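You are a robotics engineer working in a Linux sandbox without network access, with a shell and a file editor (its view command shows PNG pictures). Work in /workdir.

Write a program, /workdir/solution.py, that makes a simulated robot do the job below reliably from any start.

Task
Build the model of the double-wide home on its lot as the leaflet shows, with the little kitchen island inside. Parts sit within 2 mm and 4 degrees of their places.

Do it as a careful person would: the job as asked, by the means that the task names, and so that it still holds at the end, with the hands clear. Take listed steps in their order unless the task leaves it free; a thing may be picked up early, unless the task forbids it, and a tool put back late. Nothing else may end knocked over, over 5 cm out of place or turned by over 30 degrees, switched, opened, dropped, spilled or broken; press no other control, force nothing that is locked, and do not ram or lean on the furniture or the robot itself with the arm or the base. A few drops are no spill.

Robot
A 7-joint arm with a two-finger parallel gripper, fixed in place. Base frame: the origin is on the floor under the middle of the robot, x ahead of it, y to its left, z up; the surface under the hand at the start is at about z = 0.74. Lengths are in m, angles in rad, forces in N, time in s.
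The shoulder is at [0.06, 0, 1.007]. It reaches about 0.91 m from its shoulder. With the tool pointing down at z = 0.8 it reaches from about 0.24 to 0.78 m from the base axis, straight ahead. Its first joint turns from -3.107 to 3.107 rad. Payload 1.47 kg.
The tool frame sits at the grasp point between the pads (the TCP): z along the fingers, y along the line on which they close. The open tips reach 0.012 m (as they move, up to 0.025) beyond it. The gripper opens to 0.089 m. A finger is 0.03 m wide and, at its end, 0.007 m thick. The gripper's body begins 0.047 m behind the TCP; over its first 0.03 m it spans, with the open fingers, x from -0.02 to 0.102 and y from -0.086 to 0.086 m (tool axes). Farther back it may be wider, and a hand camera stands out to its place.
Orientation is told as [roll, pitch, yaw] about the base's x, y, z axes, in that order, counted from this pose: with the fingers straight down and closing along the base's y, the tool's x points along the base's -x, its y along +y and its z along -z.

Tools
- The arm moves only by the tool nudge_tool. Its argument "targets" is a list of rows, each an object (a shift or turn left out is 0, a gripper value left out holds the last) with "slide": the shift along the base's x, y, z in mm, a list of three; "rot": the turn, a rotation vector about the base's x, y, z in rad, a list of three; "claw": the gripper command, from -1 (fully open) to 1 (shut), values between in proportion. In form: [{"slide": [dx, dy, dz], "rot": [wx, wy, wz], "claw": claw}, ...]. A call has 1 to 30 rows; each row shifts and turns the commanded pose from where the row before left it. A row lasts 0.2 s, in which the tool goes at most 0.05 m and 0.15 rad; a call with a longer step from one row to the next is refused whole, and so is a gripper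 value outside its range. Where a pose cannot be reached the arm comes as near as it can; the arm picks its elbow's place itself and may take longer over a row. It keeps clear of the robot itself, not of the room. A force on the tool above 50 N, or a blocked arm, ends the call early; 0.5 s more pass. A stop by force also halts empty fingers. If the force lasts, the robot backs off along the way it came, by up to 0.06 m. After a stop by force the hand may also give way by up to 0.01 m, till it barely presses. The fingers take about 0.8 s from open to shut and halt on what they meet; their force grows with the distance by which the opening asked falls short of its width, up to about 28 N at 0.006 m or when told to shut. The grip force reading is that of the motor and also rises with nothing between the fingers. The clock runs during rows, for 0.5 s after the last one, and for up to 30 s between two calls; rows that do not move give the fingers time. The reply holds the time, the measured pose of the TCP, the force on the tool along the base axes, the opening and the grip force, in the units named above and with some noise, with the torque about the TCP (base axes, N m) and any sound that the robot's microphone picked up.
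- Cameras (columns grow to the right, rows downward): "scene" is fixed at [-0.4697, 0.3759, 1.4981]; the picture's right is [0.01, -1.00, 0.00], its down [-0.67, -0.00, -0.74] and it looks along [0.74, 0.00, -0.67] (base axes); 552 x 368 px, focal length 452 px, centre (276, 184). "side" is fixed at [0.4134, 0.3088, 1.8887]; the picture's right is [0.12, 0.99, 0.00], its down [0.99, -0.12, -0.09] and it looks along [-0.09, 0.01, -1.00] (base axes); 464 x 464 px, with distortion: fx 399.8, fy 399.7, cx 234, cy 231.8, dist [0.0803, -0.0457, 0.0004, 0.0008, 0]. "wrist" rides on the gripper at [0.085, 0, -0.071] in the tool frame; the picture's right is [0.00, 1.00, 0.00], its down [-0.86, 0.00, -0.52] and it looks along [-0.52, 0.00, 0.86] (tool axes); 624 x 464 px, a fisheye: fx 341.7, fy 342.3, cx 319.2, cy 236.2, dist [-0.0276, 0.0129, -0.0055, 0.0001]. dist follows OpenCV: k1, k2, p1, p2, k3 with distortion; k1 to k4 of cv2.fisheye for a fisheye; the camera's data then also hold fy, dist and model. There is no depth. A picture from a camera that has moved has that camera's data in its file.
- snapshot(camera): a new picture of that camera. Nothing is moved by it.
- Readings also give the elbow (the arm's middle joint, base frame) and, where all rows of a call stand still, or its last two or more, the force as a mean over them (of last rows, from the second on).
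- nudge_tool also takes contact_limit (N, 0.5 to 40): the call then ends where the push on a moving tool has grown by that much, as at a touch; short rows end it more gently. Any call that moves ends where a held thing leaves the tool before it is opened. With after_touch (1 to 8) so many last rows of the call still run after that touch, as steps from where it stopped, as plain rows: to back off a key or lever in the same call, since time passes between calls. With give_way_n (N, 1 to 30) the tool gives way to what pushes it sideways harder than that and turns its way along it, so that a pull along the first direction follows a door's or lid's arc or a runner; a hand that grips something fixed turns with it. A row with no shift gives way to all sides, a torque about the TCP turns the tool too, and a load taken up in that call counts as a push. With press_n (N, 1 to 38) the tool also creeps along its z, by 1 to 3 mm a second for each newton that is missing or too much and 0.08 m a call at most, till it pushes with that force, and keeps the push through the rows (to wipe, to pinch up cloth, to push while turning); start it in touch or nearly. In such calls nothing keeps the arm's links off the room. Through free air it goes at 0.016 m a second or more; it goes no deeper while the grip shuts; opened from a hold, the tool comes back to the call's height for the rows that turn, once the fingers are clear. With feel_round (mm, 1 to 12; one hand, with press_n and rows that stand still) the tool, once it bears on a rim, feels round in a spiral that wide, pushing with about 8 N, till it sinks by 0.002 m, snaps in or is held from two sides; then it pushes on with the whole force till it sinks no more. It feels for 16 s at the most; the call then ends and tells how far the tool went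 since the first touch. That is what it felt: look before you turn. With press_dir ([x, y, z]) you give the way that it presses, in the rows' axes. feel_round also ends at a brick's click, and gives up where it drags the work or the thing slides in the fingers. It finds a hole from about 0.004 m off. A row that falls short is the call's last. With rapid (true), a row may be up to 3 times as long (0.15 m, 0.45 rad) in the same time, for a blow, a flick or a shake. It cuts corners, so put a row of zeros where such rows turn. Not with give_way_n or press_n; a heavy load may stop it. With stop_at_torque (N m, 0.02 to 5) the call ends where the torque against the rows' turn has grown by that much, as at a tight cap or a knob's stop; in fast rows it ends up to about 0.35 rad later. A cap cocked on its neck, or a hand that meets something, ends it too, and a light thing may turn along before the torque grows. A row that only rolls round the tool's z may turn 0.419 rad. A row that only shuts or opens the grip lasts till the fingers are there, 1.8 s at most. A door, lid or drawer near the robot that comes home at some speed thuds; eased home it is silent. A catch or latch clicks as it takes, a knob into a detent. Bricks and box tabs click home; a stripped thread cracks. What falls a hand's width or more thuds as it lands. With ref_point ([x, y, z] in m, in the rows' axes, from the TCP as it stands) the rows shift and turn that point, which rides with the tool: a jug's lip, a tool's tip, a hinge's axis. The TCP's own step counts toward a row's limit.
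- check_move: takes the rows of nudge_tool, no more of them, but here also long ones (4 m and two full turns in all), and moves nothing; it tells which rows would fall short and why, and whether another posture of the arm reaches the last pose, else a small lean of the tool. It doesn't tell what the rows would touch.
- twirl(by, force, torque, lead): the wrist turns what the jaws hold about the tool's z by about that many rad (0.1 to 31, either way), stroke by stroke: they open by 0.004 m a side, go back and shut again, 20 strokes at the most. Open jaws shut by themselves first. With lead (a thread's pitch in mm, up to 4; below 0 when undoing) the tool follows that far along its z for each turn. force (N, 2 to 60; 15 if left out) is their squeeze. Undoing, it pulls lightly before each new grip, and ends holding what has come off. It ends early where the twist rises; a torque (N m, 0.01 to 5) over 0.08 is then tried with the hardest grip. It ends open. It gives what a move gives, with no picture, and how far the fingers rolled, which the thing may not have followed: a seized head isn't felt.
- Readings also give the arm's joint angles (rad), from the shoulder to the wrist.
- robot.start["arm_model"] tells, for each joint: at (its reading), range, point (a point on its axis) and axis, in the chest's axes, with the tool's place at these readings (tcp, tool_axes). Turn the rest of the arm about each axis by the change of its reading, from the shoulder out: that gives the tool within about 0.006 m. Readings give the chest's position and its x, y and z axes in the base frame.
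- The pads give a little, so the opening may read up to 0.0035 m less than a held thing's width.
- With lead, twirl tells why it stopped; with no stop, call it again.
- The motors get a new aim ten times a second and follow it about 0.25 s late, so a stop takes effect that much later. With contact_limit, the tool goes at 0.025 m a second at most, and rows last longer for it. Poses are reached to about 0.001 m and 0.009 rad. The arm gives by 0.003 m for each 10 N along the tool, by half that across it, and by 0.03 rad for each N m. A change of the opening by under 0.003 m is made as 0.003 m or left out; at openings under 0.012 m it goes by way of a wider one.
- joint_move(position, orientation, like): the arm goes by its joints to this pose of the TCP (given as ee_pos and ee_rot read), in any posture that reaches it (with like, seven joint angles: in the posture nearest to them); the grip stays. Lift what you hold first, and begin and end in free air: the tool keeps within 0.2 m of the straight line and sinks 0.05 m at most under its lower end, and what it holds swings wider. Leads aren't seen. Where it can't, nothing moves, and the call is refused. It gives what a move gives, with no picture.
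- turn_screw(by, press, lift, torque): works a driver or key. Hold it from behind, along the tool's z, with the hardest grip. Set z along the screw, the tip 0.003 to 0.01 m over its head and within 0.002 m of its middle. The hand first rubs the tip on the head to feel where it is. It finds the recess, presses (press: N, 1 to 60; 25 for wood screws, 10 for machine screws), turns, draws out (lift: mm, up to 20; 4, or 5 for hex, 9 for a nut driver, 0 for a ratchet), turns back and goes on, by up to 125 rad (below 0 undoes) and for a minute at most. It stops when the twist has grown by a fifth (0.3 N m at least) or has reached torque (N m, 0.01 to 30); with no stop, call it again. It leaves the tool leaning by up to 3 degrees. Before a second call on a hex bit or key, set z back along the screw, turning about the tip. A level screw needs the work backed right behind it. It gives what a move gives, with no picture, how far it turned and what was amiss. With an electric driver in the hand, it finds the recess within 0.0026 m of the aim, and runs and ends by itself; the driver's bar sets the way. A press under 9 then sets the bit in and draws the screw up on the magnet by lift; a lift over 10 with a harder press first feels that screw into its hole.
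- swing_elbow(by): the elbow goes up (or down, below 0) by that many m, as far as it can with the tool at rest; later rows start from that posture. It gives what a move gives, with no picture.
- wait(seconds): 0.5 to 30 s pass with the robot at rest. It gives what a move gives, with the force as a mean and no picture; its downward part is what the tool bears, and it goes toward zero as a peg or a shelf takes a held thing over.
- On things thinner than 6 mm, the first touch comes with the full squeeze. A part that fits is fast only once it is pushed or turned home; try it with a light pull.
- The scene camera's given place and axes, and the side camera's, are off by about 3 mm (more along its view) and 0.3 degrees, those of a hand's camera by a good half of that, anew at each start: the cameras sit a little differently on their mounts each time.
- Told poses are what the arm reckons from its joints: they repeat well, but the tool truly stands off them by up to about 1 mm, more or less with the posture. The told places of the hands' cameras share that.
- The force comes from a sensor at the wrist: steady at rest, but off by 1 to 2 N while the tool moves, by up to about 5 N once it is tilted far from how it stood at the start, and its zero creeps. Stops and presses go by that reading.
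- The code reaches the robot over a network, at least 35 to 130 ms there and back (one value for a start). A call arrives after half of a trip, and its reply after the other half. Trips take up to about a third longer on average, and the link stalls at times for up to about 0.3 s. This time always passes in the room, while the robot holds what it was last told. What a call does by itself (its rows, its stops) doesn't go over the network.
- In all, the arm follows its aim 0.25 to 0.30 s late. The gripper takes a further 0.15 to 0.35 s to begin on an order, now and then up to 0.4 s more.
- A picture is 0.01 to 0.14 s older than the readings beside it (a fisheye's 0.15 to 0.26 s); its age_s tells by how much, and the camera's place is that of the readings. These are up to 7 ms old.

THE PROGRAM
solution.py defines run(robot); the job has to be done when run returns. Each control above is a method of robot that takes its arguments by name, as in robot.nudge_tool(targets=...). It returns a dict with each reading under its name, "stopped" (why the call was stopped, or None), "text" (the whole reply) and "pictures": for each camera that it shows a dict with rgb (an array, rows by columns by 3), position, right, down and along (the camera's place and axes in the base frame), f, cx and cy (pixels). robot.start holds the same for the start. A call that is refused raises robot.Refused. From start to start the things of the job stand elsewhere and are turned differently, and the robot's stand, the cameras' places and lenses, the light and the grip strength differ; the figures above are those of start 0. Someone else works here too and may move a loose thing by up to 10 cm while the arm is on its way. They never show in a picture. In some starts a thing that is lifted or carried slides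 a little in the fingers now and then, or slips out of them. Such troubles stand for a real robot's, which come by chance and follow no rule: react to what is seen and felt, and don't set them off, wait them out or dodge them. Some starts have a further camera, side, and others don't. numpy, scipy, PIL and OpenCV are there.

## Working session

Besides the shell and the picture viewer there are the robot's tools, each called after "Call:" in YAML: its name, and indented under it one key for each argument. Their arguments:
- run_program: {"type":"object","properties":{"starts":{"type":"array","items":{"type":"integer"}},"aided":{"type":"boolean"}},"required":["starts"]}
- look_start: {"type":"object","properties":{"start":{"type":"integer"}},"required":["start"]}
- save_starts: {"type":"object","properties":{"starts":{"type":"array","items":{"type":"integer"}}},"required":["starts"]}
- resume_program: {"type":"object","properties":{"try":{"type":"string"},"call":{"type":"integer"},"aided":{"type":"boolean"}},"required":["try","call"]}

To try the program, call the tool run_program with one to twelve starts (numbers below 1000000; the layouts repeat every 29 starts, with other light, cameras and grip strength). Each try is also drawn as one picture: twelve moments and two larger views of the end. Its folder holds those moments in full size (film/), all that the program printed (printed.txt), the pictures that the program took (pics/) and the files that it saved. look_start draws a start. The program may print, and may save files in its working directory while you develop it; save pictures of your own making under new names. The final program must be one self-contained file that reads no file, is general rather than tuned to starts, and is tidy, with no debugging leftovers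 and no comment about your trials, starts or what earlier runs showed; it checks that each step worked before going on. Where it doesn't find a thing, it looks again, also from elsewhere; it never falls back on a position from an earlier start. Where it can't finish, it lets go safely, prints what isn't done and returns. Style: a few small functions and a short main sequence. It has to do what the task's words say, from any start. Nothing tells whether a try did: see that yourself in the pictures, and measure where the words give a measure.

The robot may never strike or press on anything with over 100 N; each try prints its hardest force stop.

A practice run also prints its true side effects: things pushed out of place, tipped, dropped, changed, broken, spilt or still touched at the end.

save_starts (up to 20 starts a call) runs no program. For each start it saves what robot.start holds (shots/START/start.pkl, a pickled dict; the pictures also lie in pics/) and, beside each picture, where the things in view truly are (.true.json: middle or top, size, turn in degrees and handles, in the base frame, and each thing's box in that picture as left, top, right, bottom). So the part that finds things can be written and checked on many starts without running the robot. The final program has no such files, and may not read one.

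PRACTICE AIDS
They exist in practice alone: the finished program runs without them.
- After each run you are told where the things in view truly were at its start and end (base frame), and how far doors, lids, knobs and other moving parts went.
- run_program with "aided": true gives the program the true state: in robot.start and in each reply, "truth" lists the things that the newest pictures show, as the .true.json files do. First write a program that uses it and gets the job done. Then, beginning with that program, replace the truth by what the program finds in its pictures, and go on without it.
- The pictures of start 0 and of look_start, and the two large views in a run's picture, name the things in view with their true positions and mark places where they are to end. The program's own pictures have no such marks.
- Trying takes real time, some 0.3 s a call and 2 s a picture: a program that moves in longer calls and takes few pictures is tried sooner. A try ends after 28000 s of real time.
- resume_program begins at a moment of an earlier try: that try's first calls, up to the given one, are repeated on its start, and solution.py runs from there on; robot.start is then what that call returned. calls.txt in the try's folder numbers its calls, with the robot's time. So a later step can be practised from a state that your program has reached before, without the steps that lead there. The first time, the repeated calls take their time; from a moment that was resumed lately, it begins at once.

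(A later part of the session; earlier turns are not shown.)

```bash
cd /workdir; cat src/00_head.py src/10_geometry.py src/20_kit.py
```

```text
"""Builds the model of the double-wide home on its lot, in the order of the leaflet.

Every part is known by its shape and is found and measured by its edges in the wrist camera's
pictures. Lengths are in mm, and poses are 4x4 matrices in the base frame unless said otherwise.
"""
import collections
import contextlib
import copy
import heapq
import itertools

import cv2
import numpy as np
from numpy.linalg import inv, norm
from scipy.optimize import least_squares
from scipy.spatial import ConvexHull
from scipy.spatial.transform import Rotation

TABLE = 740.0
RANDOM = np.random.default_rng(0)


class Failed(Exception):
    """A step did not work out."""


class Slipped(Failed):
    """The held part has left the fingers."""
# ---------------------------------------------------------------- geometry

def frame(p=(0, 0, 0), R=np.eye(3)):
    T = np.eye(4)
    T[:3, :3], T[:3, 3] = R, p
    return T


def twist(v):
    """The pose given by a shift and a rotation vector."""
    return frame(v[:3], Rotation.from_rotvec(v[3:]).as_matrix())


def twists(v):
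    T = np.tile(np.eye(4), (len(v), 1, 1))
    T[:, :3, 3], T[:, :3, :3] = v[:, :3], Rotation.from_rotvec(v[:, 3:]).as_matrix()
    return T


def untwist(T):
    return np.r_[T[:3, 3], Rotation.from_matrix(T[:3, :3]).as_rotvec()]


def flat(x=0, y=0, z=0, yaw=0):
    return twist([x, y, z, 0, 0, yaw])


def pitched(angle):
    return twist([0, 0, 0, 0, angle, 0])


def apply(T, P):
    return P @ T[:3, :3].T + T[:3, 3]


def unit(v):
    return v / (norm(v, axis=-1, keepdims=True) + 1e-12)


def heading(T):
    return np.arctan2(T[1, 0], T[0, 0])


def box(x0, x1, y0, y1, z0, z1):
    return np.array(list(itertools.product((x0, x1), (y0, y1), (z0, z1))), float)


def block(x, y, z0, z1):
    return box(-x, x, -y, y, z0, z1)


def bar(x0, x1, *section):
    """A bar along x with the given (y, z) cross-section."""
    return np.array([(x, y, z) for x in (x0, x1) for y, z in section], float)


def ring(x, y, z, r, n=20):
    a = np.arange(n) * 2 * np.pi / n
    return np.stack([x + r * np.cos(a), y + r * np.sin(a), np.full(n, z)], 1)


def lathe(x, y, *profile):
    """An upright round body with the given (z, radius) profile."""
    return np.vstack([ring(x, y, z, r) for z, r in profile])


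def outline(z, *corners):
    return np.array([(x, y, z) for x, y in corners], float)


def stripe(x0, x1, y, z):
    return np.linspace((x0, y, z), (x1, y, z), 7)


class Solid:
    """The convex body round some corners."""

    def __init__(self, corners):
        hull = ConvexHull(corners)
        faces = hull.equations
        self.planes = faces[np.unique(faces.round(4) + 0.0, axis=0, return_index=True)[1]]
        self.low, self.high, self.middle = corners.min(0), corners.max(0), corners.mean(0)
        self.radius, self.volume = norm(corners - self.middle, axis=1).max(), hull.volume
        self.edges = [(corners[tri[k - 1]], corners[tri[k - 2]], faces[f, :3], faces[beside[k], :3])
                      for f, (tri, beside) in enumerate(zip(hull.simplices, hull.neighbors)) for k in range(3)
                      if beside[k] > f and faces[f, :3] @ faces[beside[k], :3] < 0.9995]

    def distance(self, P):
        """How far the points are outside, at least."""
        Q = np.ascontiguousarray(P.reshape(-1, 3).T)
        by_planes = (self.planes[:, :3] @ Q + self.planes[:, 3:]).max(0)
        by_box = norm(Q - Q.clip(self.low[:, None], self.high[:, None]), axis=0)
        return np.where(by_box > 0, np.maximum(by_planes, by_box), by_planes).reshape(P.shape[:-1])

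    def hides(self, P, eye, shrink):
        """Which of the lines from the points to the eye pass through the body."""
        hidden = norm(np.cross(unit(P - eye), self.middle - eye), axis=1) < self.radius - shrink
        start = P[hidden] @ self.planes[:, :3].T + self.planes[:, 3] + shrink
        rate = (eye - P[hidden]) @ self.planes[:, :3].T + 1e-9
        cross = -start / rate
        hidden[hidden] = np.where(rate < 0, cross, 0).max(1, initial=0) < np.where(rate > 0, cross, 1).min(1, initial=1)
        return hidden


class Shape:
    """Convex solids with outlines drawn on them, and sample points at every step along all edges.

    The coat is a tint and the heights at which it begins and ends. Each mark is a tint and spots that have it.
    A sighting of the shape counts from the score sure on.
    """

    def __init__(self, solids, outlines=(), coat=(), marks=(), step=2.0, sure=0.35):
        self.solids, self.step, self.sure = [Solid(corners) for corners in solids], step, sure
        self.corners = np.vstack(solids)
        self.low, self.high = self.corners.min(0), self.corners.max(0)
        self.tall = self.high[2] > 200
        self.middle = np.average([solid.middle for solid in self.solids], 0, [solid.volume for solid in self.solids])
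        edges = [edge for solid in self.solids for edge in solid.edges]
        for line in outlines:
            normal = unit(np.cross(line, np.roll(line, -1, 0)).sum(0))
            edges += [(p, q, normal, normal) for p, q in zip(line, np.roll(line, -1, 0))]
        rows, run = [], 0.0
        for p, q, a, b in edges:
            n, run = divmod(run + norm(q - p) / step, 1)
            rows += [(p + (q - p) * (k + 0.5) / n, unit(q - p), a, b) for k in range(int(n))]
        P, D, a, b = np.moveaxis(np.array(rows), 1, 0)
        cos = (a * b).sum(1, keepdims=True)
        sides = unit(a - cos * b) - b / 2, unit(b - cos * a) - a / 2, unit(a + b)
        filled = sum(self.distance(P + 0.2 * side) < 0 for side in sides)
        real = (cos[:, 0] > 0.9999) | (filled == 0) | (filled == 2)
        self.points, self.along, self.faces = P[real], D[real], np.stack([a, b])[:, real]
        self.round = ((cos > 0.9) & (cos < 0.9999))[real, 0]
        self.hollow = (filled == 2)[real] & ~self.round
        self.paint = [(coat[0], self.skin(coat[1:])), *marks] if coat else marks

    def skin(self, heights):
        """Spots on the faces, away from the edges, from the first height to the second, from the third to the fourth..."""
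        P = RANDOM.uniform(self.low - 0.5, self.high + 0.5, (40000, 3))
        P = P[(np.searchsorted(heights, P[:, 2]) % 2 == 1) & (abs(self.distance(P) - 0.15) < 0.15)][:1000]
        return P[norm(P[:, None] - self.points, axis=2).min(1) > 1.2][:300]

    def distance(self, P):
        return np.min([solid.distance(P) for solid in self.solids], 0)

    def hides(self, P, eye, shrink=0.15):
        return np.any([solid.hides(P, eye, shrink) for solid in self.solids], 0)

    def seen_from(self, eye):
        """Which edge points show from there. Round surfaces show only their outline."""
        a, b = (unit(eye - self.points) * self.faces).sum(-1)
        seen = np.where(self.round, a * b < 0, (np.maximum(a, b) > 0.05) | self.hollow)
        seen[seen] = ~self.hides(self.points[seen], eye)
        return seen


class Thing:
    """Something with a shape and, once it is found, a pose. It looks the same when it is turned by turn."""

    def __init__(self, name, shape, pose=None, turn=2 * np.pi):
        self.name, self.shape, self.pose, self.turn = name, shape, pose, turn

    def at(self, pose):
        twin = copy.copy(self)
        twin.pose = pose
        return twin

    def centre(self):
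        return apply(self.pose, self.shape.middle)

    def angle(self, a, b):
        """By about how much two poses of it are turned against each other."""
        return min(norm((a @ flat(yaw=yaw) - b)[:3, :3]) for yaw in np.arange(0, 6.28, self.turn)) / 2 ** 0.5

    def rests(self):
        """The different poses in which it can rest at the origin of a level top, upright first."""
        corners, middle = self.shape.corners, self.shape.middle
        hull = Solid(corners).planes
        heights = -hull @ np.r_[middle, 1]
        stable = ((middle + heights[:, None] * hull[:, :3]) @ hull[:, :3].T + hull[:, 3] > -0.001).sum(1) == 1
        rests, turns = [np.eye(4)], [flat(yaw=yaw) for yaw in np.arange(0, 6.28, self.turn)]
        for height, down in sorted(zip(heights[stable], hull[stable, :3].tolist())):
            R = Rotation.align_vectors([[0, 0, -1], [1, 0, 0]], [down, [1, 0.1, 0]], [1e6, 1])[0].as_matrix()
            rest = frame([0, 0, height], R) @ frame(-middle)
            as_upright = np.allclose(np.sort(apply(rest, corners)[:, 2]), np.sort(corners[:, 2]), atol=0.01)
            if not as_upright and all((other @ turn)[2, :3] @ down > -0.96 for other in rests for turn in turns):
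                rests.append(rest)
        return rests


def obstacle(pose, *solids):
    return Thing('obstacle', Shape(solids, step=500), pose)


def clearance(centres, radii, things, enough=15.0):
    """How far each set of balls keeps from the things, up to enough."""
    Q = np.ascontiguousarray(centres.reshape(-1, 3).T)
    radii = np.broadcast_to(radii, centres.shape[:-1]).ravel()
    gap = np.full(len(radii), enough)
    for thing in things:
        back = inv(thing.pose)
        P = back[:3, :3] @ Q + back[:3, 3:]
        near = np.maximum(thing.shape.low[:, None] - P, P - thing.shape.high[:, None]).max(0) < radii + gap
        if near.any():
            gap[near] = np.minimum(gap[near], thing.shape.distance(P[:, near].T) - radii[near])
    return gap.reshape(centres.shape[:-1]).min(-1)


def intrusion(thing, others):
    """How deep a thing would stand in the others."""
    return -clearance(apply(thing.pose, np.vstack([thing.shape.points, *(solid.middle for solid in thing.shape.solids)])), 0, others)
# ---------------------------------------------------------------- the kit
# A part's frame has its origin in the middle of its underside and x along its length.
# A tint is the logarithm of red / green, blue / green and brightness, against the lot's concrete, and how loosely that holds.

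PAPER, GRASS, BLACK, SLATE = (0, 0, 0.2, 1.3), (-0.3, -0.45, -0.35, 1), (0, 0.06, -1.2, 1.2), (-0.02, 0.09, -0.6, 1)
GREY, CREAM, SAND, BRICK = (-0.03, 0.03, 0, 1), (0.02, -0.07, -0.1, 1), (0.05, -0.14, 0.3, 1), (0.62, -0.11, -0.5, 1)
PINE, TEAL, LEAF = (-0.29, -0.07, -0.8, 1), (-0.19, 0.06, -0.45, 1.1), (-0.55, -0.6, -0.95, 1)
RED, OAK, TAUPE, MAROON = (0.8, 0.03, -0.6, 1.3), (0.16, -0.18, -0.15, 1.3), (0.1, -0.06, -0.15, 1.5), (0.45, -0.07, -1.3, 1.6)


def peg(x, y, z0, z1, r):
    return lathe(x, y, (z0, r), (z1 - 0.45 * r, r), (z1, 0.55 * r))


def lot_shape():
    pegs = [peg(x, y, 11, 30, 2.9) for x in (-70, 70) for y in (12.25, 67.5)] + [peg(-106, -65.6, 11, 19.5, 2.9)]
    pegs += [peg(x + side * apart, y, 11, 19.2, 2.0) for side in (-1, 1)
             for x, apart, y in ((30, 12, -36.6), (30, 9, -64.1), (-45.3, 13, -85.75))]
    concrete = outline(11.75, (103.2, 97.8), (-103.2, 97.8), (-103.2, -19), (-1.85, -19), (-1.85, -59.7), (14, -59.7),
                       (14, -106.7), (46, -106.7), (46, -59.7), (61.85, -59.7), (61.85, -19), (103.2, -19))
    driveway = outline(11.75, (111, -106.7), (141, -106.7), (141, 59), (111, 59))
    lawn = outline(11.3, *itertools.product((-135, -105, -75, -45, -15, 75, 100), (-35, -98)))
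    return Shape([block(144.3, 106.7, 0, 11.2)] + pegs, [concrete, driveway], marks=[(GRASS, lawn)], step=3, sure=0.34)


def leaflet_shape():
    def on_board(*spots):
        return np.array([(x, 0.1673 * z - 47.2, z) for x, z in spots])
    paper = on_board(*itertools.product((-205, 50, 190), range(10, 100, 20)))
    board = bar(-210, 210, (-47, 0), (-46, 0), (3.2, 300), (4.2, 300))
    return Shape([board], [on_board((78, 14), (170, 14), (170, 81), (78, 81))], marks=[(PAPER, paper)], step=5, sure=0.42)


def rim_shape():
    """The raised back edge of the table."""
    return Shape([bar(-550, 550, (0, 0), (4.8, 10), (13.5, 10), (13.5, 0))], step=5)


def chassis_shape():
    rails = [box(-98, 98, 18 * side, 23 * side, 0, 12) for side in (-1, 1)]
    bars = [box(x0, x1, -18, 18, 0, 12) for x0, x1 in ((-98, -94), (-78, -62), (-6, 6), (62, 78), (94, 98))]
    return Shape(rails + bars, [ring(x, 0, 12, 3.35) for x in (-70, 70)], (BLACK, -1))


def section_shape(tint, doorway, fittings):
    """The doorway, from one x to another, is in the marriage wall at +y."""
    walls = [box(-100, 100, -27.4, -24.4, 5, 40), box(-100, doorway[0], 24.4, 27.4, 5, 40),
             box(doorway[1], 100, 24.4, 27.4, 5, 40)]
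    walls += [box(x0, x1, -24.4, 24.4, 5, top) for x0, x1, top in ((-100, -97, 40), (-2, 2, 33), (97, 100, 40))]
    return Shape([block(100, 27.4, 0, 5)] + walls + fittings, [ring(x, 0, 5, 3.35) for x in (-70, 70)], (tint, 6))


def roof_shape(tint, x, y, top, outlines=()):
    """The high edge is at +y, and the cooler or chimney measures 2x by 2y."""
    plug = np.vstack([block(96.5, 24, 3.3, 6), block(94.3, 21.8, 0, 0)])
    slope = bar(-101, 101, (-31, 6), (-31, 9.8), (21.5, 22.8), (21.5, 6))
    gables = [bar(101 * side, 104 * side, (-31, 6), (-31, 9.8), (27.5, 24.2), (27.5, 6)) for side in (-1, 1)]
    solids = [plug, slope, box(-101, 101, 21.5, 27.5, 6, 8), box(-x, x, -6 - y, y - 6, 12, top)] + gables
    return Shape(solids, outlines, (SLATE, -1, 24), [(tint, outline(top, *itertools.product((-5.3, 5.3), (-11, -6, -1))))])


def ridge_shape():
    keel = bar(-100.3, 100.3, (-5.6, 14.3), (5.6, 14.3), (-5.6, 3), (5.6, 3), (-3.4, 0), (3.4, 0))
    cap = bar(-100.3, 100.3, (-9, 14.3), (9, 14.3), (-9, 22), (9, 22), (-3, 24.4), (3, 24.4))
    return Shape([keel, cap], coat=(PINE, -1))


def island_shape():
    solids = [block(16.95, 5.95, 0, 11.5), block(17.95, 6.45, 11.5, 13)]
    holes = [ring(x, 0, 0, 2.2)[::-1] for x in (-10, 10)]
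    return Shape(solids, holes, (MAROON, -1, 11), [(TAUPE, stripe(-14, 14, 0, 13))], step=1)


def stairway_shape():
    steps = [box(-15, 15, y0, y1, 0, top) for y0, y1, top in ((0.1, 11.9, 12), (-5.9, 0.1, 8), (-11.9, -5.9, 4))]
    holes = [ring(x, 5.1, 12, 2.5) for x in (-9, 9)] + [ring(x, 5.1, 0, 2.5)[::-1] for x in (-9, 9)]
    return Shape(steps, holes, (GREY, -1), step=1.5)


def porch_shape():
    holes = [(x, y) for x in (-24, 24) for y in (-12, 12)] + [(-12, 0), (12, 0)]
    return Shape([block(28.9, 19.95, 0, 16)], [ring(x, y, 16, 2.4) for x, y in holes], (OAK, -1), step=1.5)


def canopy_shape():
    posts = [lathe(x, y, (0, 1.25), (1, 2.1), (47.5, 2.1)) for x in (-24, 24) for y in (-12, 12)]
    return Shape([block(27.7, 15.25, 47.5, 56)] + posts, coat=(TEAL, 48), step=1.5, sure=0.3)


def sign_shape():
    label = np.array([(-20.2, -2.8, 10.3), (20.2, -2.8, 10.3), (20.2, -2.8, 27.4), (-20.2, -2.8, 27.4)])
    solids = [block(21, 7, 0, 8.5), block(21, 2.8, 8.5, 36)]
    return Shape(solids, [label, label * [-1, -1, 1]], (RED, -1, 10, 28), step=1.5)


def tree_shape():
    crown = lathe(0, 0, (23.4, 16), (26, 18.5), (49, 18.5), (65, 12.8), (71, 7.5), (77.6, 0.7))
    solids = [lathe(0, 0, (0, 16), (9.7, 15.1)), lathe(0, 0, (9.7, 4.5), (23.4, 4.5)), crown]
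    return Shape(solids, coat=(LEAF, 24), sure=0.2)


class Part(Thing):
    """A part of the kit, which has its seat (x, y, z, yaw) on its holder and sinks into it by depth.

    Each hold is a place between the pads, the line on which they close and the width there. The spare holds
    are for a part that has tumbled. The part comes down aside in the lot's y and is aimed from the height hover.
    """

    def __init__(self, name, shape, holder, seat, depth, holds, spare, aside=0.0, turn=2 * np.pi, hover=None):
        super().__init__(name, shape, None, turn)
        self.holder, self.seat, self.depth, self.hover, self.aside = holder, flat(*seat), depth, hover or depth + 10, aside
        self.holds, self.shunned = [(*hold, 0.0) for hold in holds] + [(*hold, 2.5) for hold in spare], []
        self.small = shape.high[0] < 25

    def seats(self):
        return [self.holder.pose @ self.seat @ flat(yaw=yaw) for yaw in np.arange(0, 6.28, self.turn)]

    def seated(self):
        """Whether it is in its seat, on a holder that is in its own."""
        if self.pose is None or self.holder.pose is None or isinstance(self.holder, Part) and not self.holder.seated():
            return False
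        return min(self.offset(seat) for seat in self.seats()) < 2.6

    def offset(self, pose):
        """How far its corners, or the ends of its axis if it is round, are from where they would be in this pose."""
        return norm(apply(self.pose - pose, self.shape.corners * (1 if self.turn > 1 else [0, 0, 1])), axis=1).max()


def kit(lot):
    """The parts in the order of the leaflet's steps."""
    half, (X, Y, Z), chassis = np.pi, np.eye(3), chassis_shape()
    by_crossbar = [((0, 0, 8), X, 12)], [((0, 0, 6), Y, 46), ((0, 18, 6), Z, 12), ((0, -18, 6), Z, 12)]
    by_partition = [((0, 0, 27), X, 4)], [((0, 0, 20), Y, 54.8), ((0, 18, 20), Z, 40), ((0, -18, 20), Z, 40)]
    by_eaves = (0, -1.75, 9), Y, 58.5
    grey = Part('grey section', section_shape(GREY, (12, 75), [box(4, 60, -24.4, -15.4, 5, 17.1)]),
                lot, (0, 67.5, 24, half), 6, *by_partition)
    cream = Part('cream section', section_shape(CREAM, (-75, -12), [peg(x, 0, 5, 10, 1.8) for x in (-50, -30)]),
                 lot, (0, 12.25, 24), 6, *by_partition, -4)
    flue = outline(36, (-4, -10), (4, -10), (4, -2), (-4, -2))
    porch = Part('porch', porch_shape(), lot, (30, -36.6, 12), 7.2,
                 [((0, 0, 9), X, 57.8), ((0, 0, 9), Y, 40)], [((0, 0, 8), Z, 16)], -6, half)
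    return [
        Part('back chassis', chassis, lot, (0, 67.5, 12), 18, *by_crossbar, turn=half),
        Part('front chassis', chassis, lot, (0, 12.25, 12), 18, *by_crossbar, turn=half),
        grey,
        cream,
        Part('island', island_shape(), cream, (-40, 0, 5), 5,
             [((0, 0, 8), X, 35.9), ((0, 0, 8), Y, 12.9)], [((0, 0, 6.5), Z, 13)], turn=half, hover=40),
        Part('chimney roof', roof_shape(BRICK, 7, 7, 36, [flue]), grey, (0, 0, 34), 6,
             [((0, -6, 29), X, 14)], [by_eaves, ((0, -6, 18), Z, 36)]),
        Part('cooler roof', roof_shape(SAND, 9, 8, 31), cream, (0, 0, 34), 6,
             [((0, -6, 27), X, 18)], [by_eaves, ((0, -6, 15.5), Z, 31)], -4),
        Part('ridge cap', ridge_shape(), lot, (0, 39.9, 66.3), 14,
             [((x, 0, 20), Y, 18) for x in (-22, 22)], [((x, 0, 12.2), Z, 24.4) for x in (-22, 22)], turn=half),
        porch,
        Part('stairway', stairway_shape(), lot, (30, -69.2, 12), 7.2,
             [((0, 2, 7), X, 30), ((0, 0, 4), Y, 23.8)], [((0, 5, 6), Z, 12)], -4),
        Part('canopy', canopy_shape(), porch, (0, 0, 0), 16,
             [((0, 0, 52), X, 55.4), ((0, 0, 52), Y, 30.6)], [((0, 0, 51.75), Z, 8.5)], -4, half),
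        Part('sign', sign_shape(), lot, (-45.3, -85.75, 12), 7.2,
             [((0, 0, 24), X, 42), ((0, 0, 28), Y, 5.6)], [((0, 0, 6), X, 42), ((0, 0, 18), Z, 36)], turn=half),
        Part('tree', tree_shape(), lot, (-106, -65.6, 12), 7.5,
             [((0, 0, 38), axis, 36.4) for axis in ring(0, 0, 0, 1, 12)[:6]], [], turn=half / 6),
    ]
```

```bash
cd /workdir; cat src/30_vision.py src/35_find.py
```

```text
# ---------------------------------------------------------------- seeing

NUDGES = [twist(1e-4 * axis) for axis in np.eye(6)]


def camera_pose(shot):
    axes = Rotation.from_matrix(np.stack([shot['right'], shot['down'], shot['along']], 1))
    return frame(1000 * np.array(shot['position']), axes.as_matrix())


def graininess(image):
    rows = cv2.blur(image, (1, 3))
    return 1 + 1.5 * np.median(norm(rows[:, 1:] - rows[:, :-1], axis=2))


class Picture:
    """A picture of the wrist camera, with the hand that stood in it."""

    def __init__(self, shot, tool, opening, correction, white):
        self.told = camera_pose(shot)
        self.pose, self.tool, self.hand = self.told @ correction, tool, hand_shape(opening)
        self.image, self.white = shot['rgb'].astype(np.float32), white
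        self.centre, self.focal = np.array([shot['cx'], shot['cy']]), np.array([shot['f'], shot['fy']])
        self.lens = np.r_[shot['dist'][::-1], 1]
        self.grain = graininess(self.image)

    def project(self, P, pose=None):
        x, y, z = np.moveaxis(apply(inv(self.pose if pose is None else pose), P), -1, 0)
        r = np.hypot(x, y) + 1e-9
        angle = np.minimum(np.arctan2(r, z), 1.5)
        return self.centre + self.focal * np.stack([x, y], -1) * (angle * np.polyval(self.lens, angle ** 2) / r)[..., None]

    def sample(self, uv):
        spots = uv.astype(np.float32).reshape(len(uv), -1, 2)
        return cv2.remap(self.image, spots, None, cv2.INTER_CUBIC, borderMode=cv2.BORDER_REPLICATE).reshape(*uv.shape[:-1], 3)

    def likeness(self, colours, tint):
        """How well colours of this picture agree with a tint, from 0 to 1."""
        r, g, b = np.moveaxis(np.log(np.maximum(colours, 1) / self.white), -1, 0)
        noise = 0.6 * self.grain / (self.white.mean() * np.exp(tint[2]))
        spread = tint[3] * np.array([0.06 + noise + 0.25 * abs(tint[0]), 0.06 + noise + 0.25 * abs(tint[1]), 0.55])
        return np.exp(-0.5 * (((np.stack([r - g, b - g, (r + g + b) / 3], -1) - tint[:3]) / spread) ** 2).sum(-1))

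    def paint(self, thing, others):
        """For each of the thing's tints, the summed likeness of the spots that show, and their number."""
        sums = []
        for tint, spots in thing.shape.paint:
            P = apply(thing.pose, spots)
            seen = self.shows(P, [*others, thing])
            sums.append((self.likeness(self.sample(self.project(P)), tint)[seen].sum(), seen.sum()))
        return np.array(sums)

    def shows(self, P, things=()):
        """Which points lie in the picture, hidden neither by the hand nor by the things."""
        uv, eye = self.project(P), self.pose[:3, 3]
        seen = ((uv > 6) & (uv < np.array(self.image.shape[1::-1]) - 7)).all(1) & (norm((uv - self.centre) / self.focal, axis=1) < 1.02)
        for solid in self.hand:
            seen[seen] = ~solid.hides(apply(inv(self.tool), P[seen]), apply(inv(self.tool), eye), -2.5)
        for thing in things:
            seen[seen] = ~thing.shape.hides(apply(inv(thing.pose), P[seen]), apply(inv(thing.pose), eye))
        return seen

    def edges(self, things, others):
        """The points of the things' edges that show, and the edges' directions there."""
        found = [np.zeros((2, 0, 3))]
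        for thing in things:
            seen = thing.shape.seen_from(apply(inv(thing.pose), self.pose[:3, 3]))
            P, D = apply(thing.pose, thing.shape.points[seen]), thing.shape.along[seen] @ thing.pose[:3, :3].T
            seen = self.shows(P, [other for other in (*things, *others) if other is not thing])
            found.append((P[seen], D[seen]))
        return [np.vstack(column) for column in zip(*found)]

    def share(self, thing, others):
        """The share of the thing's edge points that show. Of those on round surfaces only a tenth ever can."""
        return len(self.edges([thing], others)[0]) / (1 - 0.9 * thing.shape.round).sum()

    def cues(self, things, others, pivot, reach, most=np.inf):
        """What the picture holds across the things' edges, at every half pixel up to reach.

        For each edge point: by how many pixels it crosses its edge per unit twist of the pivot,
        the change of colour across the edge, and how clearly each change is a parallel edge.
        """
        P, D = self.edges(things, others)
        if not len(P):
            return np.zeros((0, 6)), *np.zeros((2, 0, 4 * reach + 1), np.float32)
        P, D = P[::int(len(P) / most) + 1], D[::int(len(P) / most) + 1]
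        uv = self.project(P)
        along = unit(self.project(P + 0.1 * D) - uv)
        normal = along[:, ::-1] * [1, -1]
        moved = np.array([self.project(apply(pivot @ nudge @ inv(pivot), P)) for nudge in NUDGES])
        offsets = np.arange(-2 * reach - 1, 2 * reach + 2)[:, None, None] / 2
        colours = self.sample(uv[:, None, None] + offsets * normal[:, None, None] + [[-1.5], [0], [1.5]] * along[:, None, None])
        slopes = norm((colours[:, 2:] - colours[:, :-2]).mean(2), axis=2)
        askew = norm(colours[:, 1:-1, 2] - colours[:, 1:-1, 0], axis=2)
        peaks = slopes >= cv2.dilate(slopes, np.ones((1, 3), np.uint8))
        crests = peaks * slopes ** 4 / (slopes ** 4 + (self.grain ** 2 + 0.5 * askew ** 2) ** 2)
        return 1e4 * ((moved - uv) * normal).sum(2).T, slopes, crests


def borne_out(crests):
    """How well each edge point has an edge within a pixel of it."""
    return (crests * [0.5, 1, 1, 1, 0.5]).max(1)


def lengthwise(thing, picture, others):
    """How well the picture bears out those edges of a thing that would show a shift along its length."""
    levers, _, crests = picture.cues([thing], others, thing.pose, 1)
    weights = unit(levers[:, :3])[:, 0] ** 2
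    return (weights @ borne_out(crests) + 1.5) / (weights.sum() + 3)


def guess(levers, crests, slack, offset, size=400):
    """The twist that puts most edge points on edges, for a pivot that is off its prior by offset. Found by evolution."""
    width = crests.shape[1]
    starts, levers = np.arange(len(levers)) * width, np.float32(2 * levers.T)

    def score(twists, soft):
        at = (np.float32(twists) @ levers + width / 2).clip(0, width - 1).astype(int)
        return soft.take(at + starts).mean(1) * np.exp(-0.005 * (((twists + offset) / slack) ** 2).sum(1))

    swarm = slack * RANDOM.normal(size=(size, 6)) * RANDOM.uniform(0.3, 1.3, (size, 1))
    for blur in np.geomspace(max(0.2 * norm(levers.T * slack) / len(starts) ** 0.5, 1.2), 1.2, 5):
        soft = cv2.GaussianBlur(crests, (0, 1), blur)
        scores = score(swarm, soft)
        for _ in range(4):
            leaders, (a, b) = RANDOM.choice(np.argsort(-scores)[:size // 10], size), RANDOM.choice(swarm, (2, size))
            trials = swarm + RANDOM.uniform(0, 1, (size, 1)) * (swarm[leaders] - swarm) + RANDOM.uniform(0, 0.6, (size, 1)) * (a - b)
            better = score(trials, soft)
            swarm[better > scores], scores = trials[better > scores], np.maximum(better, scores)
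    return swarm[scores.argmax()]


def refinement(levers, slopes, crests, slack, offset):
    """The twist that draws edge points to the nearest edges, for a pivot that is off its prior by offset."""
    crests, rows = crests[:, 1:-1] * np.exp(-np.arange(-3, 4) ** 2 / 8), np.arange(len(levers))
    k = crests.argmax(1)
    a, b, c = (slopes[rows, k + j] for j in range(3))
    off = (k - 3) / 2 + np.clip((a - c) / np.minimum(a - 2 * b + c, -1e-6), -1, 1) / 4
    weighted = levers.T * crests[rows, k] / (1 + 4 * off ** 2)
    return np.linalg.solve(weighted @ levers + np.diag(slack ** -2), weighted @ off - offset / slack ** 2)


def fit(things, pictures, slack, others, pivot):
    """The share of the things' edge points that the pictures bear out, and the common move after which they do.

    The slack tells how far the things may be off, as a twist of the pivot.
    """
    slack, offset, others = np.array(slack), np.eye(4), [other for other in others if other not in things]
    for reach in (40, 10, 2, 2, 2, 1):
        move, most = pivot @ offset @ inv(pivot), 300 // len(pictures) if reach > 2 else 1500
        moved = [thing.at(move @ thing.pose) for thing in things]
        cues = [picture.cues(moved, others, pivot @ offset, reach, most) for picture in pictures]
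        levers, slopes, crests = (np.vstack(column) for column in zip(*cues))
        if len(levers) < 10:
            return 0.0, move
        if reach > 2:
            offset = offset @ twist(guess(levers, crests, slack * reach / 40, untwist(offset) * reach / 40))
        elif reach > 1:
            offset = offset @ twist(refinement(levers, slopes, crests, slack, untwist(offset)))
    return borne_out(crests).sum() / (len(levers) + 5), move


def calibrate(lot, pictures, others):
    """How the camera truly sits on the hand, from pictures of the lot taken from several sides."""
    sightings = []
    for picture in pictures:
        support, move = fit([lot], [picture], (3, 3, 3, 0.01, 0.01, 0.02), others, lot.pose)
        if support > 0.5:
            seen = lot.at(move @ lot.pose)
            P = picture.edges([seen], others)[0][::10]
            sightings.append((picture, apply(inv(seen.pose), P), picture.project(P)))

    def errors(v):
        pose = lot.pose @ flat(v[0], v[1], TABLE - lot.pose[2, 3], v[2])
        pixels = [picture.project(apply(pose, P), picture.told @ twist(v[3:])) - uv for picture, P, uv in sightings]
        return np.r_[np.ravel(np.vstack(pixels or [0])) / 4, v / [20, 20, 0.1, 2, 2, 2, 0.004, 0.004, 0.004]]

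    v = least_squares(errors, np.zeros(9), x_scale='jac').x
    lot.pose = lot.pose @ flat(v[0], v[1], TABLE - lot.pose[2, 3], v[2])
    return twist(v[3:])
# ---------------------------------------------------------------- finding things

class View:
    """A picture cast onto the table, as maps of the evidence for tints and for edges that are not those of known things."""

    SIZE = 400

    def __init__(self, picture, known):
        self.picture, self.maps = picture, {}
        self.eye, self.height = picture.pose[:3, 3].tolist(), float(picture.pose[2, 3] - TABLE)
        self.cell = self.height / 150
        self.origin = (self.eye[:2] + picture.pose[:2, 2] * self.height - self.cell * self.SIZE / 2).tolist()
        P = np.moveaxis(np.mgrid[:self.SIZE, :self.SIZE, :1][..., 0], 0, -1) * self.cell + [*self.origin, TABLE]
        self.image = picture.sample(cv2.resize(picture.project(P), None, fx=2, fy=2))
        self.seen = picture.shows(P.reshape(-1, 3), [thing for thing in known if thing.shape.tall]).reshape(P.shape[:2])
        gy, gx = (cv2.Sobel(self.image, cv2.CV_32F, *order, scale=1 / 8) for order in ((1, 0), (0, 1)))
        xx, yy, xy = (np.einsum('ijk,ijk->ij', a, b) for a, b in ((gx, gx), (gy, gy), (gx, gy)))
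        self.edges = np.array([self.halved((((yy - xx) * cos - 2 * xy * sin) / (xx + yy + float(picture.grain) ** 2 / 2)).clip(0) ** 2, 0.12)
                               for cos, sin in ring(0, 0, 0, 1, 8)[:, :2].tolist()])
        self.known, D = picture.edges(known, [])
        self.support = borne_out(picture.cues(known, [], np.eye(4), 1)[2])
        for shift, i, j, k in itertools.product((-0.8, 0.8), *[(-1, 0, 1)] * 3):
            at = (self.cells((self.known + shift * D).T, D.T) + (k * self.SIZE + i) * self.SIZE + j) % self.edges.size
            self.edges.flat[at] = self.edges.flat[at].clip(0, 0.2)

    def halved(self, one, unseen):
        return np.where(self.seen, cv2.resize(np.float32(one), self.seen.shape, interpolation=cv2.INTER_AREA), np.float32(unseen))

    def evidence(self, blur, tint=None):
        """How much a tint, or else an edge in each of eight directions, stands out within blur of each cell."""
        if (blur, tint) not in self.maps:
            if tint:
                maps = [self.halved(self.picture.likeness(cv2.blur(self.image, (2, 2)), tint), 0.2)]
            else:
                maps = [cv2.dilate(one, np.ones((2 * blur + 1,) * 2, np.uint8)) for one in self.edges]
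            maps = [cv2.GaussianBlur(one, (0, 0), max(0.7 * blur, 0.5)) for one in maps]
            self.maps[blur, tint] = np.ravel([one - (0.45 if tint else 0.65) * cv2.blur(one, (61, 61) if tint else (31, 31)) for one in maps])
        return self.maps[blur, tint]

    def cells(self, P, D=None):
        """Where points, or edges through them in the directions D, fall in the maps. The coordinates come first."""
        depth = np.maximum(self.eye[2] - P[2], 20)
        u, v = ((P[k] - self.eye[k]) / depth for k in (0, 1))
        i, j = ((slope * (self.height / self.cell) + ((self.eye[k] - self.origin[k]) / self.cell + 0.5)).clip(0, self.SIZE - 1).astype(np.int32)
                for k, slope in enumerate((u, v)))
        layer = 0 if D is None else (np.arctan2(D[1] + v * D[2], D[0] + u * D[2]) * (8 / np.pi) + 16.5).astype(np.int32) % 8
        return (layer * self.SIZE + i) * self.SIZE + j


class Sketch:
    """A few of the edge points and tinted spots that show from above when a shape rests in some way, about its middle."""

    def __init__(self, shape, rest):
        eye, (x, y, _) = apply(inv(rest), np.array([0, 0, 1e4])), abs(rest[:3, :3] @ shape.along.T)
        level = shape.seen_from(eye) & ~shape.hollow & (apply(rest, shape.points)[:, 2] < 100)
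        few = np.concatenate([np.resize(RANDOM.permutation(np.flatnonzero(level & way)), 36) for way in (x > y, x <= y)])
        paint = [(tint, spots[~shape.hides(spots, eye, 0)][:24]) for tint, spots in shape.paint]
        self.tint, spots = max(paint, key=lambda pair: min(len(pair[1]), 6))
        self.points, self.along, self.spots = (np.float32(np.c_[P, np.full(len(P), w)].T) for P, w in (
            (shape.points[few] - shape.middle, 1), (shape.along[few], 0), (spots - shape.middle, 1)))
        self.rest, self.heights = rest, apply(rest, shape.points[few])[:, 2]
        self.hull = shape.corners[ConvexHull(shape.corners).vertices][::len(shape.corners) // 100 + 1] - shape.middle

    def rate(self, poses, views, blur):
        """How well the views agree with the sketch in each of the poses. Edges that all run one way count less."""
        scores, ways = [], np.exp(np.arange(8) * np.pi / 4 * 1j).astype(np.complex64)
        for batch in np.array_split(np.float32(poses), len(poses) // 400 + 1):
            rows = np.ascontiguousarray(batch[:, :3].swapaxes(0, 1))
            P, D, Q = rows @ self.points, rows @ self.along, rows @ self.spots
            edges, paint = 0, 1
            for view in views:
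                cells = view.cells(P, D)
                found = view.evidence(blur).take(cells)
                edges += found.mean(1) - 0.6 * abs((found * ways.take(cells // View.SIZE ** 2)).mean(1))
                paint *= 0.03 + view.evidence(blur, self.tint).take(view.cells(Q)).mean(1).clip(0)
            scores.append(edges * paint ** (0.6 / len(views)))
        return np.concatenate(scores)

    def landed(self, poses, relief):
        """The poses, raised or lowered so that the shape is neither in the table nor in the air."""
        low = TABLE - (poses[:, 2, :3] @ self.hull.T).min(1)
        poses[:, 2, 3] = poses[:, 2, 3].clip(low, low + relief(poses[:, :3, 3]))
        return poses


def relief_of(things):
    """A function that tells how high the things stand near given spots."""
    def cells(P):
        return tuple((P[:, :2] / 5 + 200).astype(int).clip(0, 399).T)

    tops = np.zeros((400, 400), np.float32)
    for thing in things:
        P = apply(thing.pose, thing.shape.points)
        np.maximum.at(tops, cells(P), (P[:, 2] - TABLE + 2) * (not thing.shape.tall))
    tops = cv2.dilate(tops, np.ones((11, 11), np.uint8))
    return lambda P: tops[cells(P)]


def spreads(shape):
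    """The twist that moves the far corners of a shape by about one along each of its axes."""
    size = (shape.high - shape.low) / 2
    return np.r_[1, 1, 1, 1.5 / np.hypot(np.roll(size, 1), np.roll(size, 2))]


def first_tries(sketch, views, allowed, relief, tumbled):
    """Random poses that lay some edge of the sketch on an edge that all the views show near its tint."""
    n = 400000
    seeds = np.c_[views[0].origin + RANDOM.uniform(0, View.SIZE * views[0].cell, (n, 2)), TABLE + RANDOM.choice(sketch.heights, n)]
    seeds[::2, 2] += RANDOM.uniform(size=n // 2) * relief(seeds[::2])
    angles = RANDOM.uniform(0, 2 * np.pi, n)
    odds = np.prod([(0.01 + view.evidence(1).take(view.cells(seeds.T, [np.cos(angles), np.sin(angles), 0])).clip(0))
                    * (0.03 + view.evidence(2, sketch.tint).take(view.cells(seeds.T)).clip(0)) for view in views], 0, float)
    odds = odds ** (1.3 / len(views)) * allowed(seeds) + 1e-12
    n = 150000 if tumbled else 40000
    chosen, points = RANDOM.choice(len(seeds), n, p=odds / odds.sum()), RANDOM.integers(len(sketch.heights), size=n)
    tilts = twists(RANDOM.normal(size=(n, 6)) * [0, 0, 0, 0.25, 0.25, 0] * RANDOM.choice([0, tumbled], (n, 1))) @ frame(R=sketch.rest[:3, :3])
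    x, y, _, _ = np.einsum('nij,jn->in', tilts, sketch.along[:, points])
    yaws = angles[chosen] - np.arctan2(y, x) + RANDOM.choice([0, np.pi], n)
    poses = twists(yaws[:, None] * np.eye(6)[5]) @ tilts
    poses[:, :3, 3] = seeds[chosen] - np.einsum('nij,jn->ni', poses[:, :3], sketch.points[:, points])
    return sketch.landed(poses, relief)


def propose(shape, rest, views, allowed, relief, tumbled):
    """Scores and poses near this way of resting that the views speak for: the best of many random ones, improved by trial."""
    sketch, spread = Sketch(shape, rest), spreads(shape) * ([1] * 6 if tumbled else [1, 1, 0, 0, 0, 1])
    poses = first_tries(sketch, views, allowed, relief, tumbled)
    stages = ((2, 400, 25), (1, 150, 60), (0, 40, 100)) if tumbled else ((2, 200, 20), (1, 60, 30), (0, 15, 30))
    for blur, keep, rounds in stages:
        scores = sketch.rate(poses, views, blur)
        best = np.argsort(-scores)[:20000]
        kinds = np.c_[poses[best, :2, 3] / (6 + shape.high[0] / 10), 2 * poses[best, :3, 0]].round()
        best = best[np.union1d(*(np.sort(np.unique(kinds[:, :k], axis=0, return_index=True)[1])[:keep] for k in (2, 5)))]
        poses, scores = poses[best], scores[best]
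        for _ in range(rounds):
            steps = RANDOM.normal(size=(len(poses), 6)) * RANDOM.choice([0, 0, 0.4, 1, 2], (len(poses), 6))
            trials = sketch.landed(poses @ twists(steps * spread * (1 + blur)), relief)
            better = sketch.rate(trials, views, blur)
            poses[better > scores], scores = trials[better > scores], np.maximum(better, scores)
    return [(score, pose @ frame(-shape.middle)) for score, pose in zip(scores, poses)]


def distinct(proposals, thing, count):
    """The best few of the proposed poses, none of them twice and no more than five at one place."""
    chosen = []
    for _, pose in sorted(proposals, key=lambda proposal: -proposal[0]):
        gaps = [norm(apply(pose - other, thing.shape.middle)) for other in chosen]
        again = any(gap < 5 and thing.angle(pose, other) < 0.2 for gap, other in zip(gaps, chosen))
        if len(chosen) < count and not again and sum(gap < 25 for gap in gaps) < 5:
            chosen.append(pose)
    return chosen


def sliding(thing, shift):
    """The slack of a thing that may have slid by about shift, and the level pivot that it refers to."""
    length, (x, y, _) = thing.shape.high[0], thing.pose[:3, 0]
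    return (shift * (1 + length / 80), shift, 0.03, 0.001, 0.001, shift / length), flat(*thing.centre(), np.arctan2(y, x))


def judge(thing, views, known, tumbled):
    """Fits the thing to the views that show most of it, and scores it.

    What counts is its edges, above all those that run the way that is least borne out, and its tints.
    Known edges that show although it would hide them count against it.
    """
    shape = thing.shape
    views = sorted(views, key=lambda view: -view.picture.share(thing, known) / norm(view.eye - thing.centre()))[:3]
    slack, pivot = sliding(thing, 2 if thing.turn > 1 else 8)
    if tumbled:
        slack, pivot = spreads(shape) * [1.5 + shape.high[0] / 10, 1.5, 1.5, 1.3, 1.3, 1.3], thing.pose @ frame(shape.middle)
    support, move = fit([thing], [view.picture for view in views], slack, known, pivot)
    thing.pose = move @ thing.pose
    levers, _, crests = (np.vstack(column) for column in zip(*(view.picture.cues([thing], known, thing.pose, 1) for view in views)))
    ways, back = unit(levers[:, :3]), inv(thing.pose)
    worst = np.linalg.eigvals(np.linalg.solve(ways.T @ ways + np.eye(3), ways.T * borne_out(crests) @ ways + 0.3 * np.eye(3))).real.min()
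    hidden = sum((view.support[shape.hides(apply(back, view.known), apply(back, np.array(view.eye)), -0.7)] - 0.2).sum() for view in views)
    edges = ((support * worst) ** 0.5 * len(ways) - max(hidden, 0) * 2.3 / shape.step) / (len(ways) + 0.1 * len(shape.points))
    paint = sum(view.picture.paint(thing, known) for view in views) + [1.2, 3]
    return edges * (paint[:, 0] / paint[:, 1]).min() ** 0.4 * (1 if thing.pose[2, 2] > 0.8 else 0.88)


def sightings(thing, views, known, allowed, tumbled):
    """Scores and copies of the thing where the views may show it: upright on the table, or tumbled in any way."""
    relief, groups, rests = relief_of([]), [[view] for view in views], [np.eye(4)]
    if tumbled:
        relief, groups, rests = relief_of(known), [views], [rest for rest in thing.rests() if thing.at(rest).centre()[2] < 60]
    twins = []
    for rest in rests:
        proposals = [proposal for group in groups for proposal in propose(thing.shape, rest, group, allowed, relief, tumbled)]
        twins += [thing.at(pose) for pose in distinct(proposals, thing, 8 if twins else 14)]
    scores = [judge(twin, views, known, tumbled) for twin in twins]
    return [(score, twin) for score, twin in zip(scores, twins) if intrusion(twin, known) < 3]


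def identify(things, pictures, known, allowed):
    """Gives a pose to those of the things that the pictures show upright on the table, the clearest sightings first."""
    views, known = [View(picture, known) for picture in pictures], list(known)
    found = [one for thing in {thing.shape: thing for thing in things}.values() for one in sightings(thing, views, known, allowed, False)]
    for score, seen in sorted(found, key=lambda sighting: -sighting[0]):
        wanted = [thing for thing in things if thing.shape is seen.shape and thing not in known]
        if wanted and score > seen.shape.sure and all(max(intrusion(seen, [other]), intrusion(other, [seen])) < 1 for other in known):
            wanted[0].pose = seen.pose
            known.append(wanted[0])


def within(centre, radius):
    """A function that tells which spots lie in this circle."""
    return lambda P: norm(P[:, :2] - centre[:2], axis=1) < radius
```

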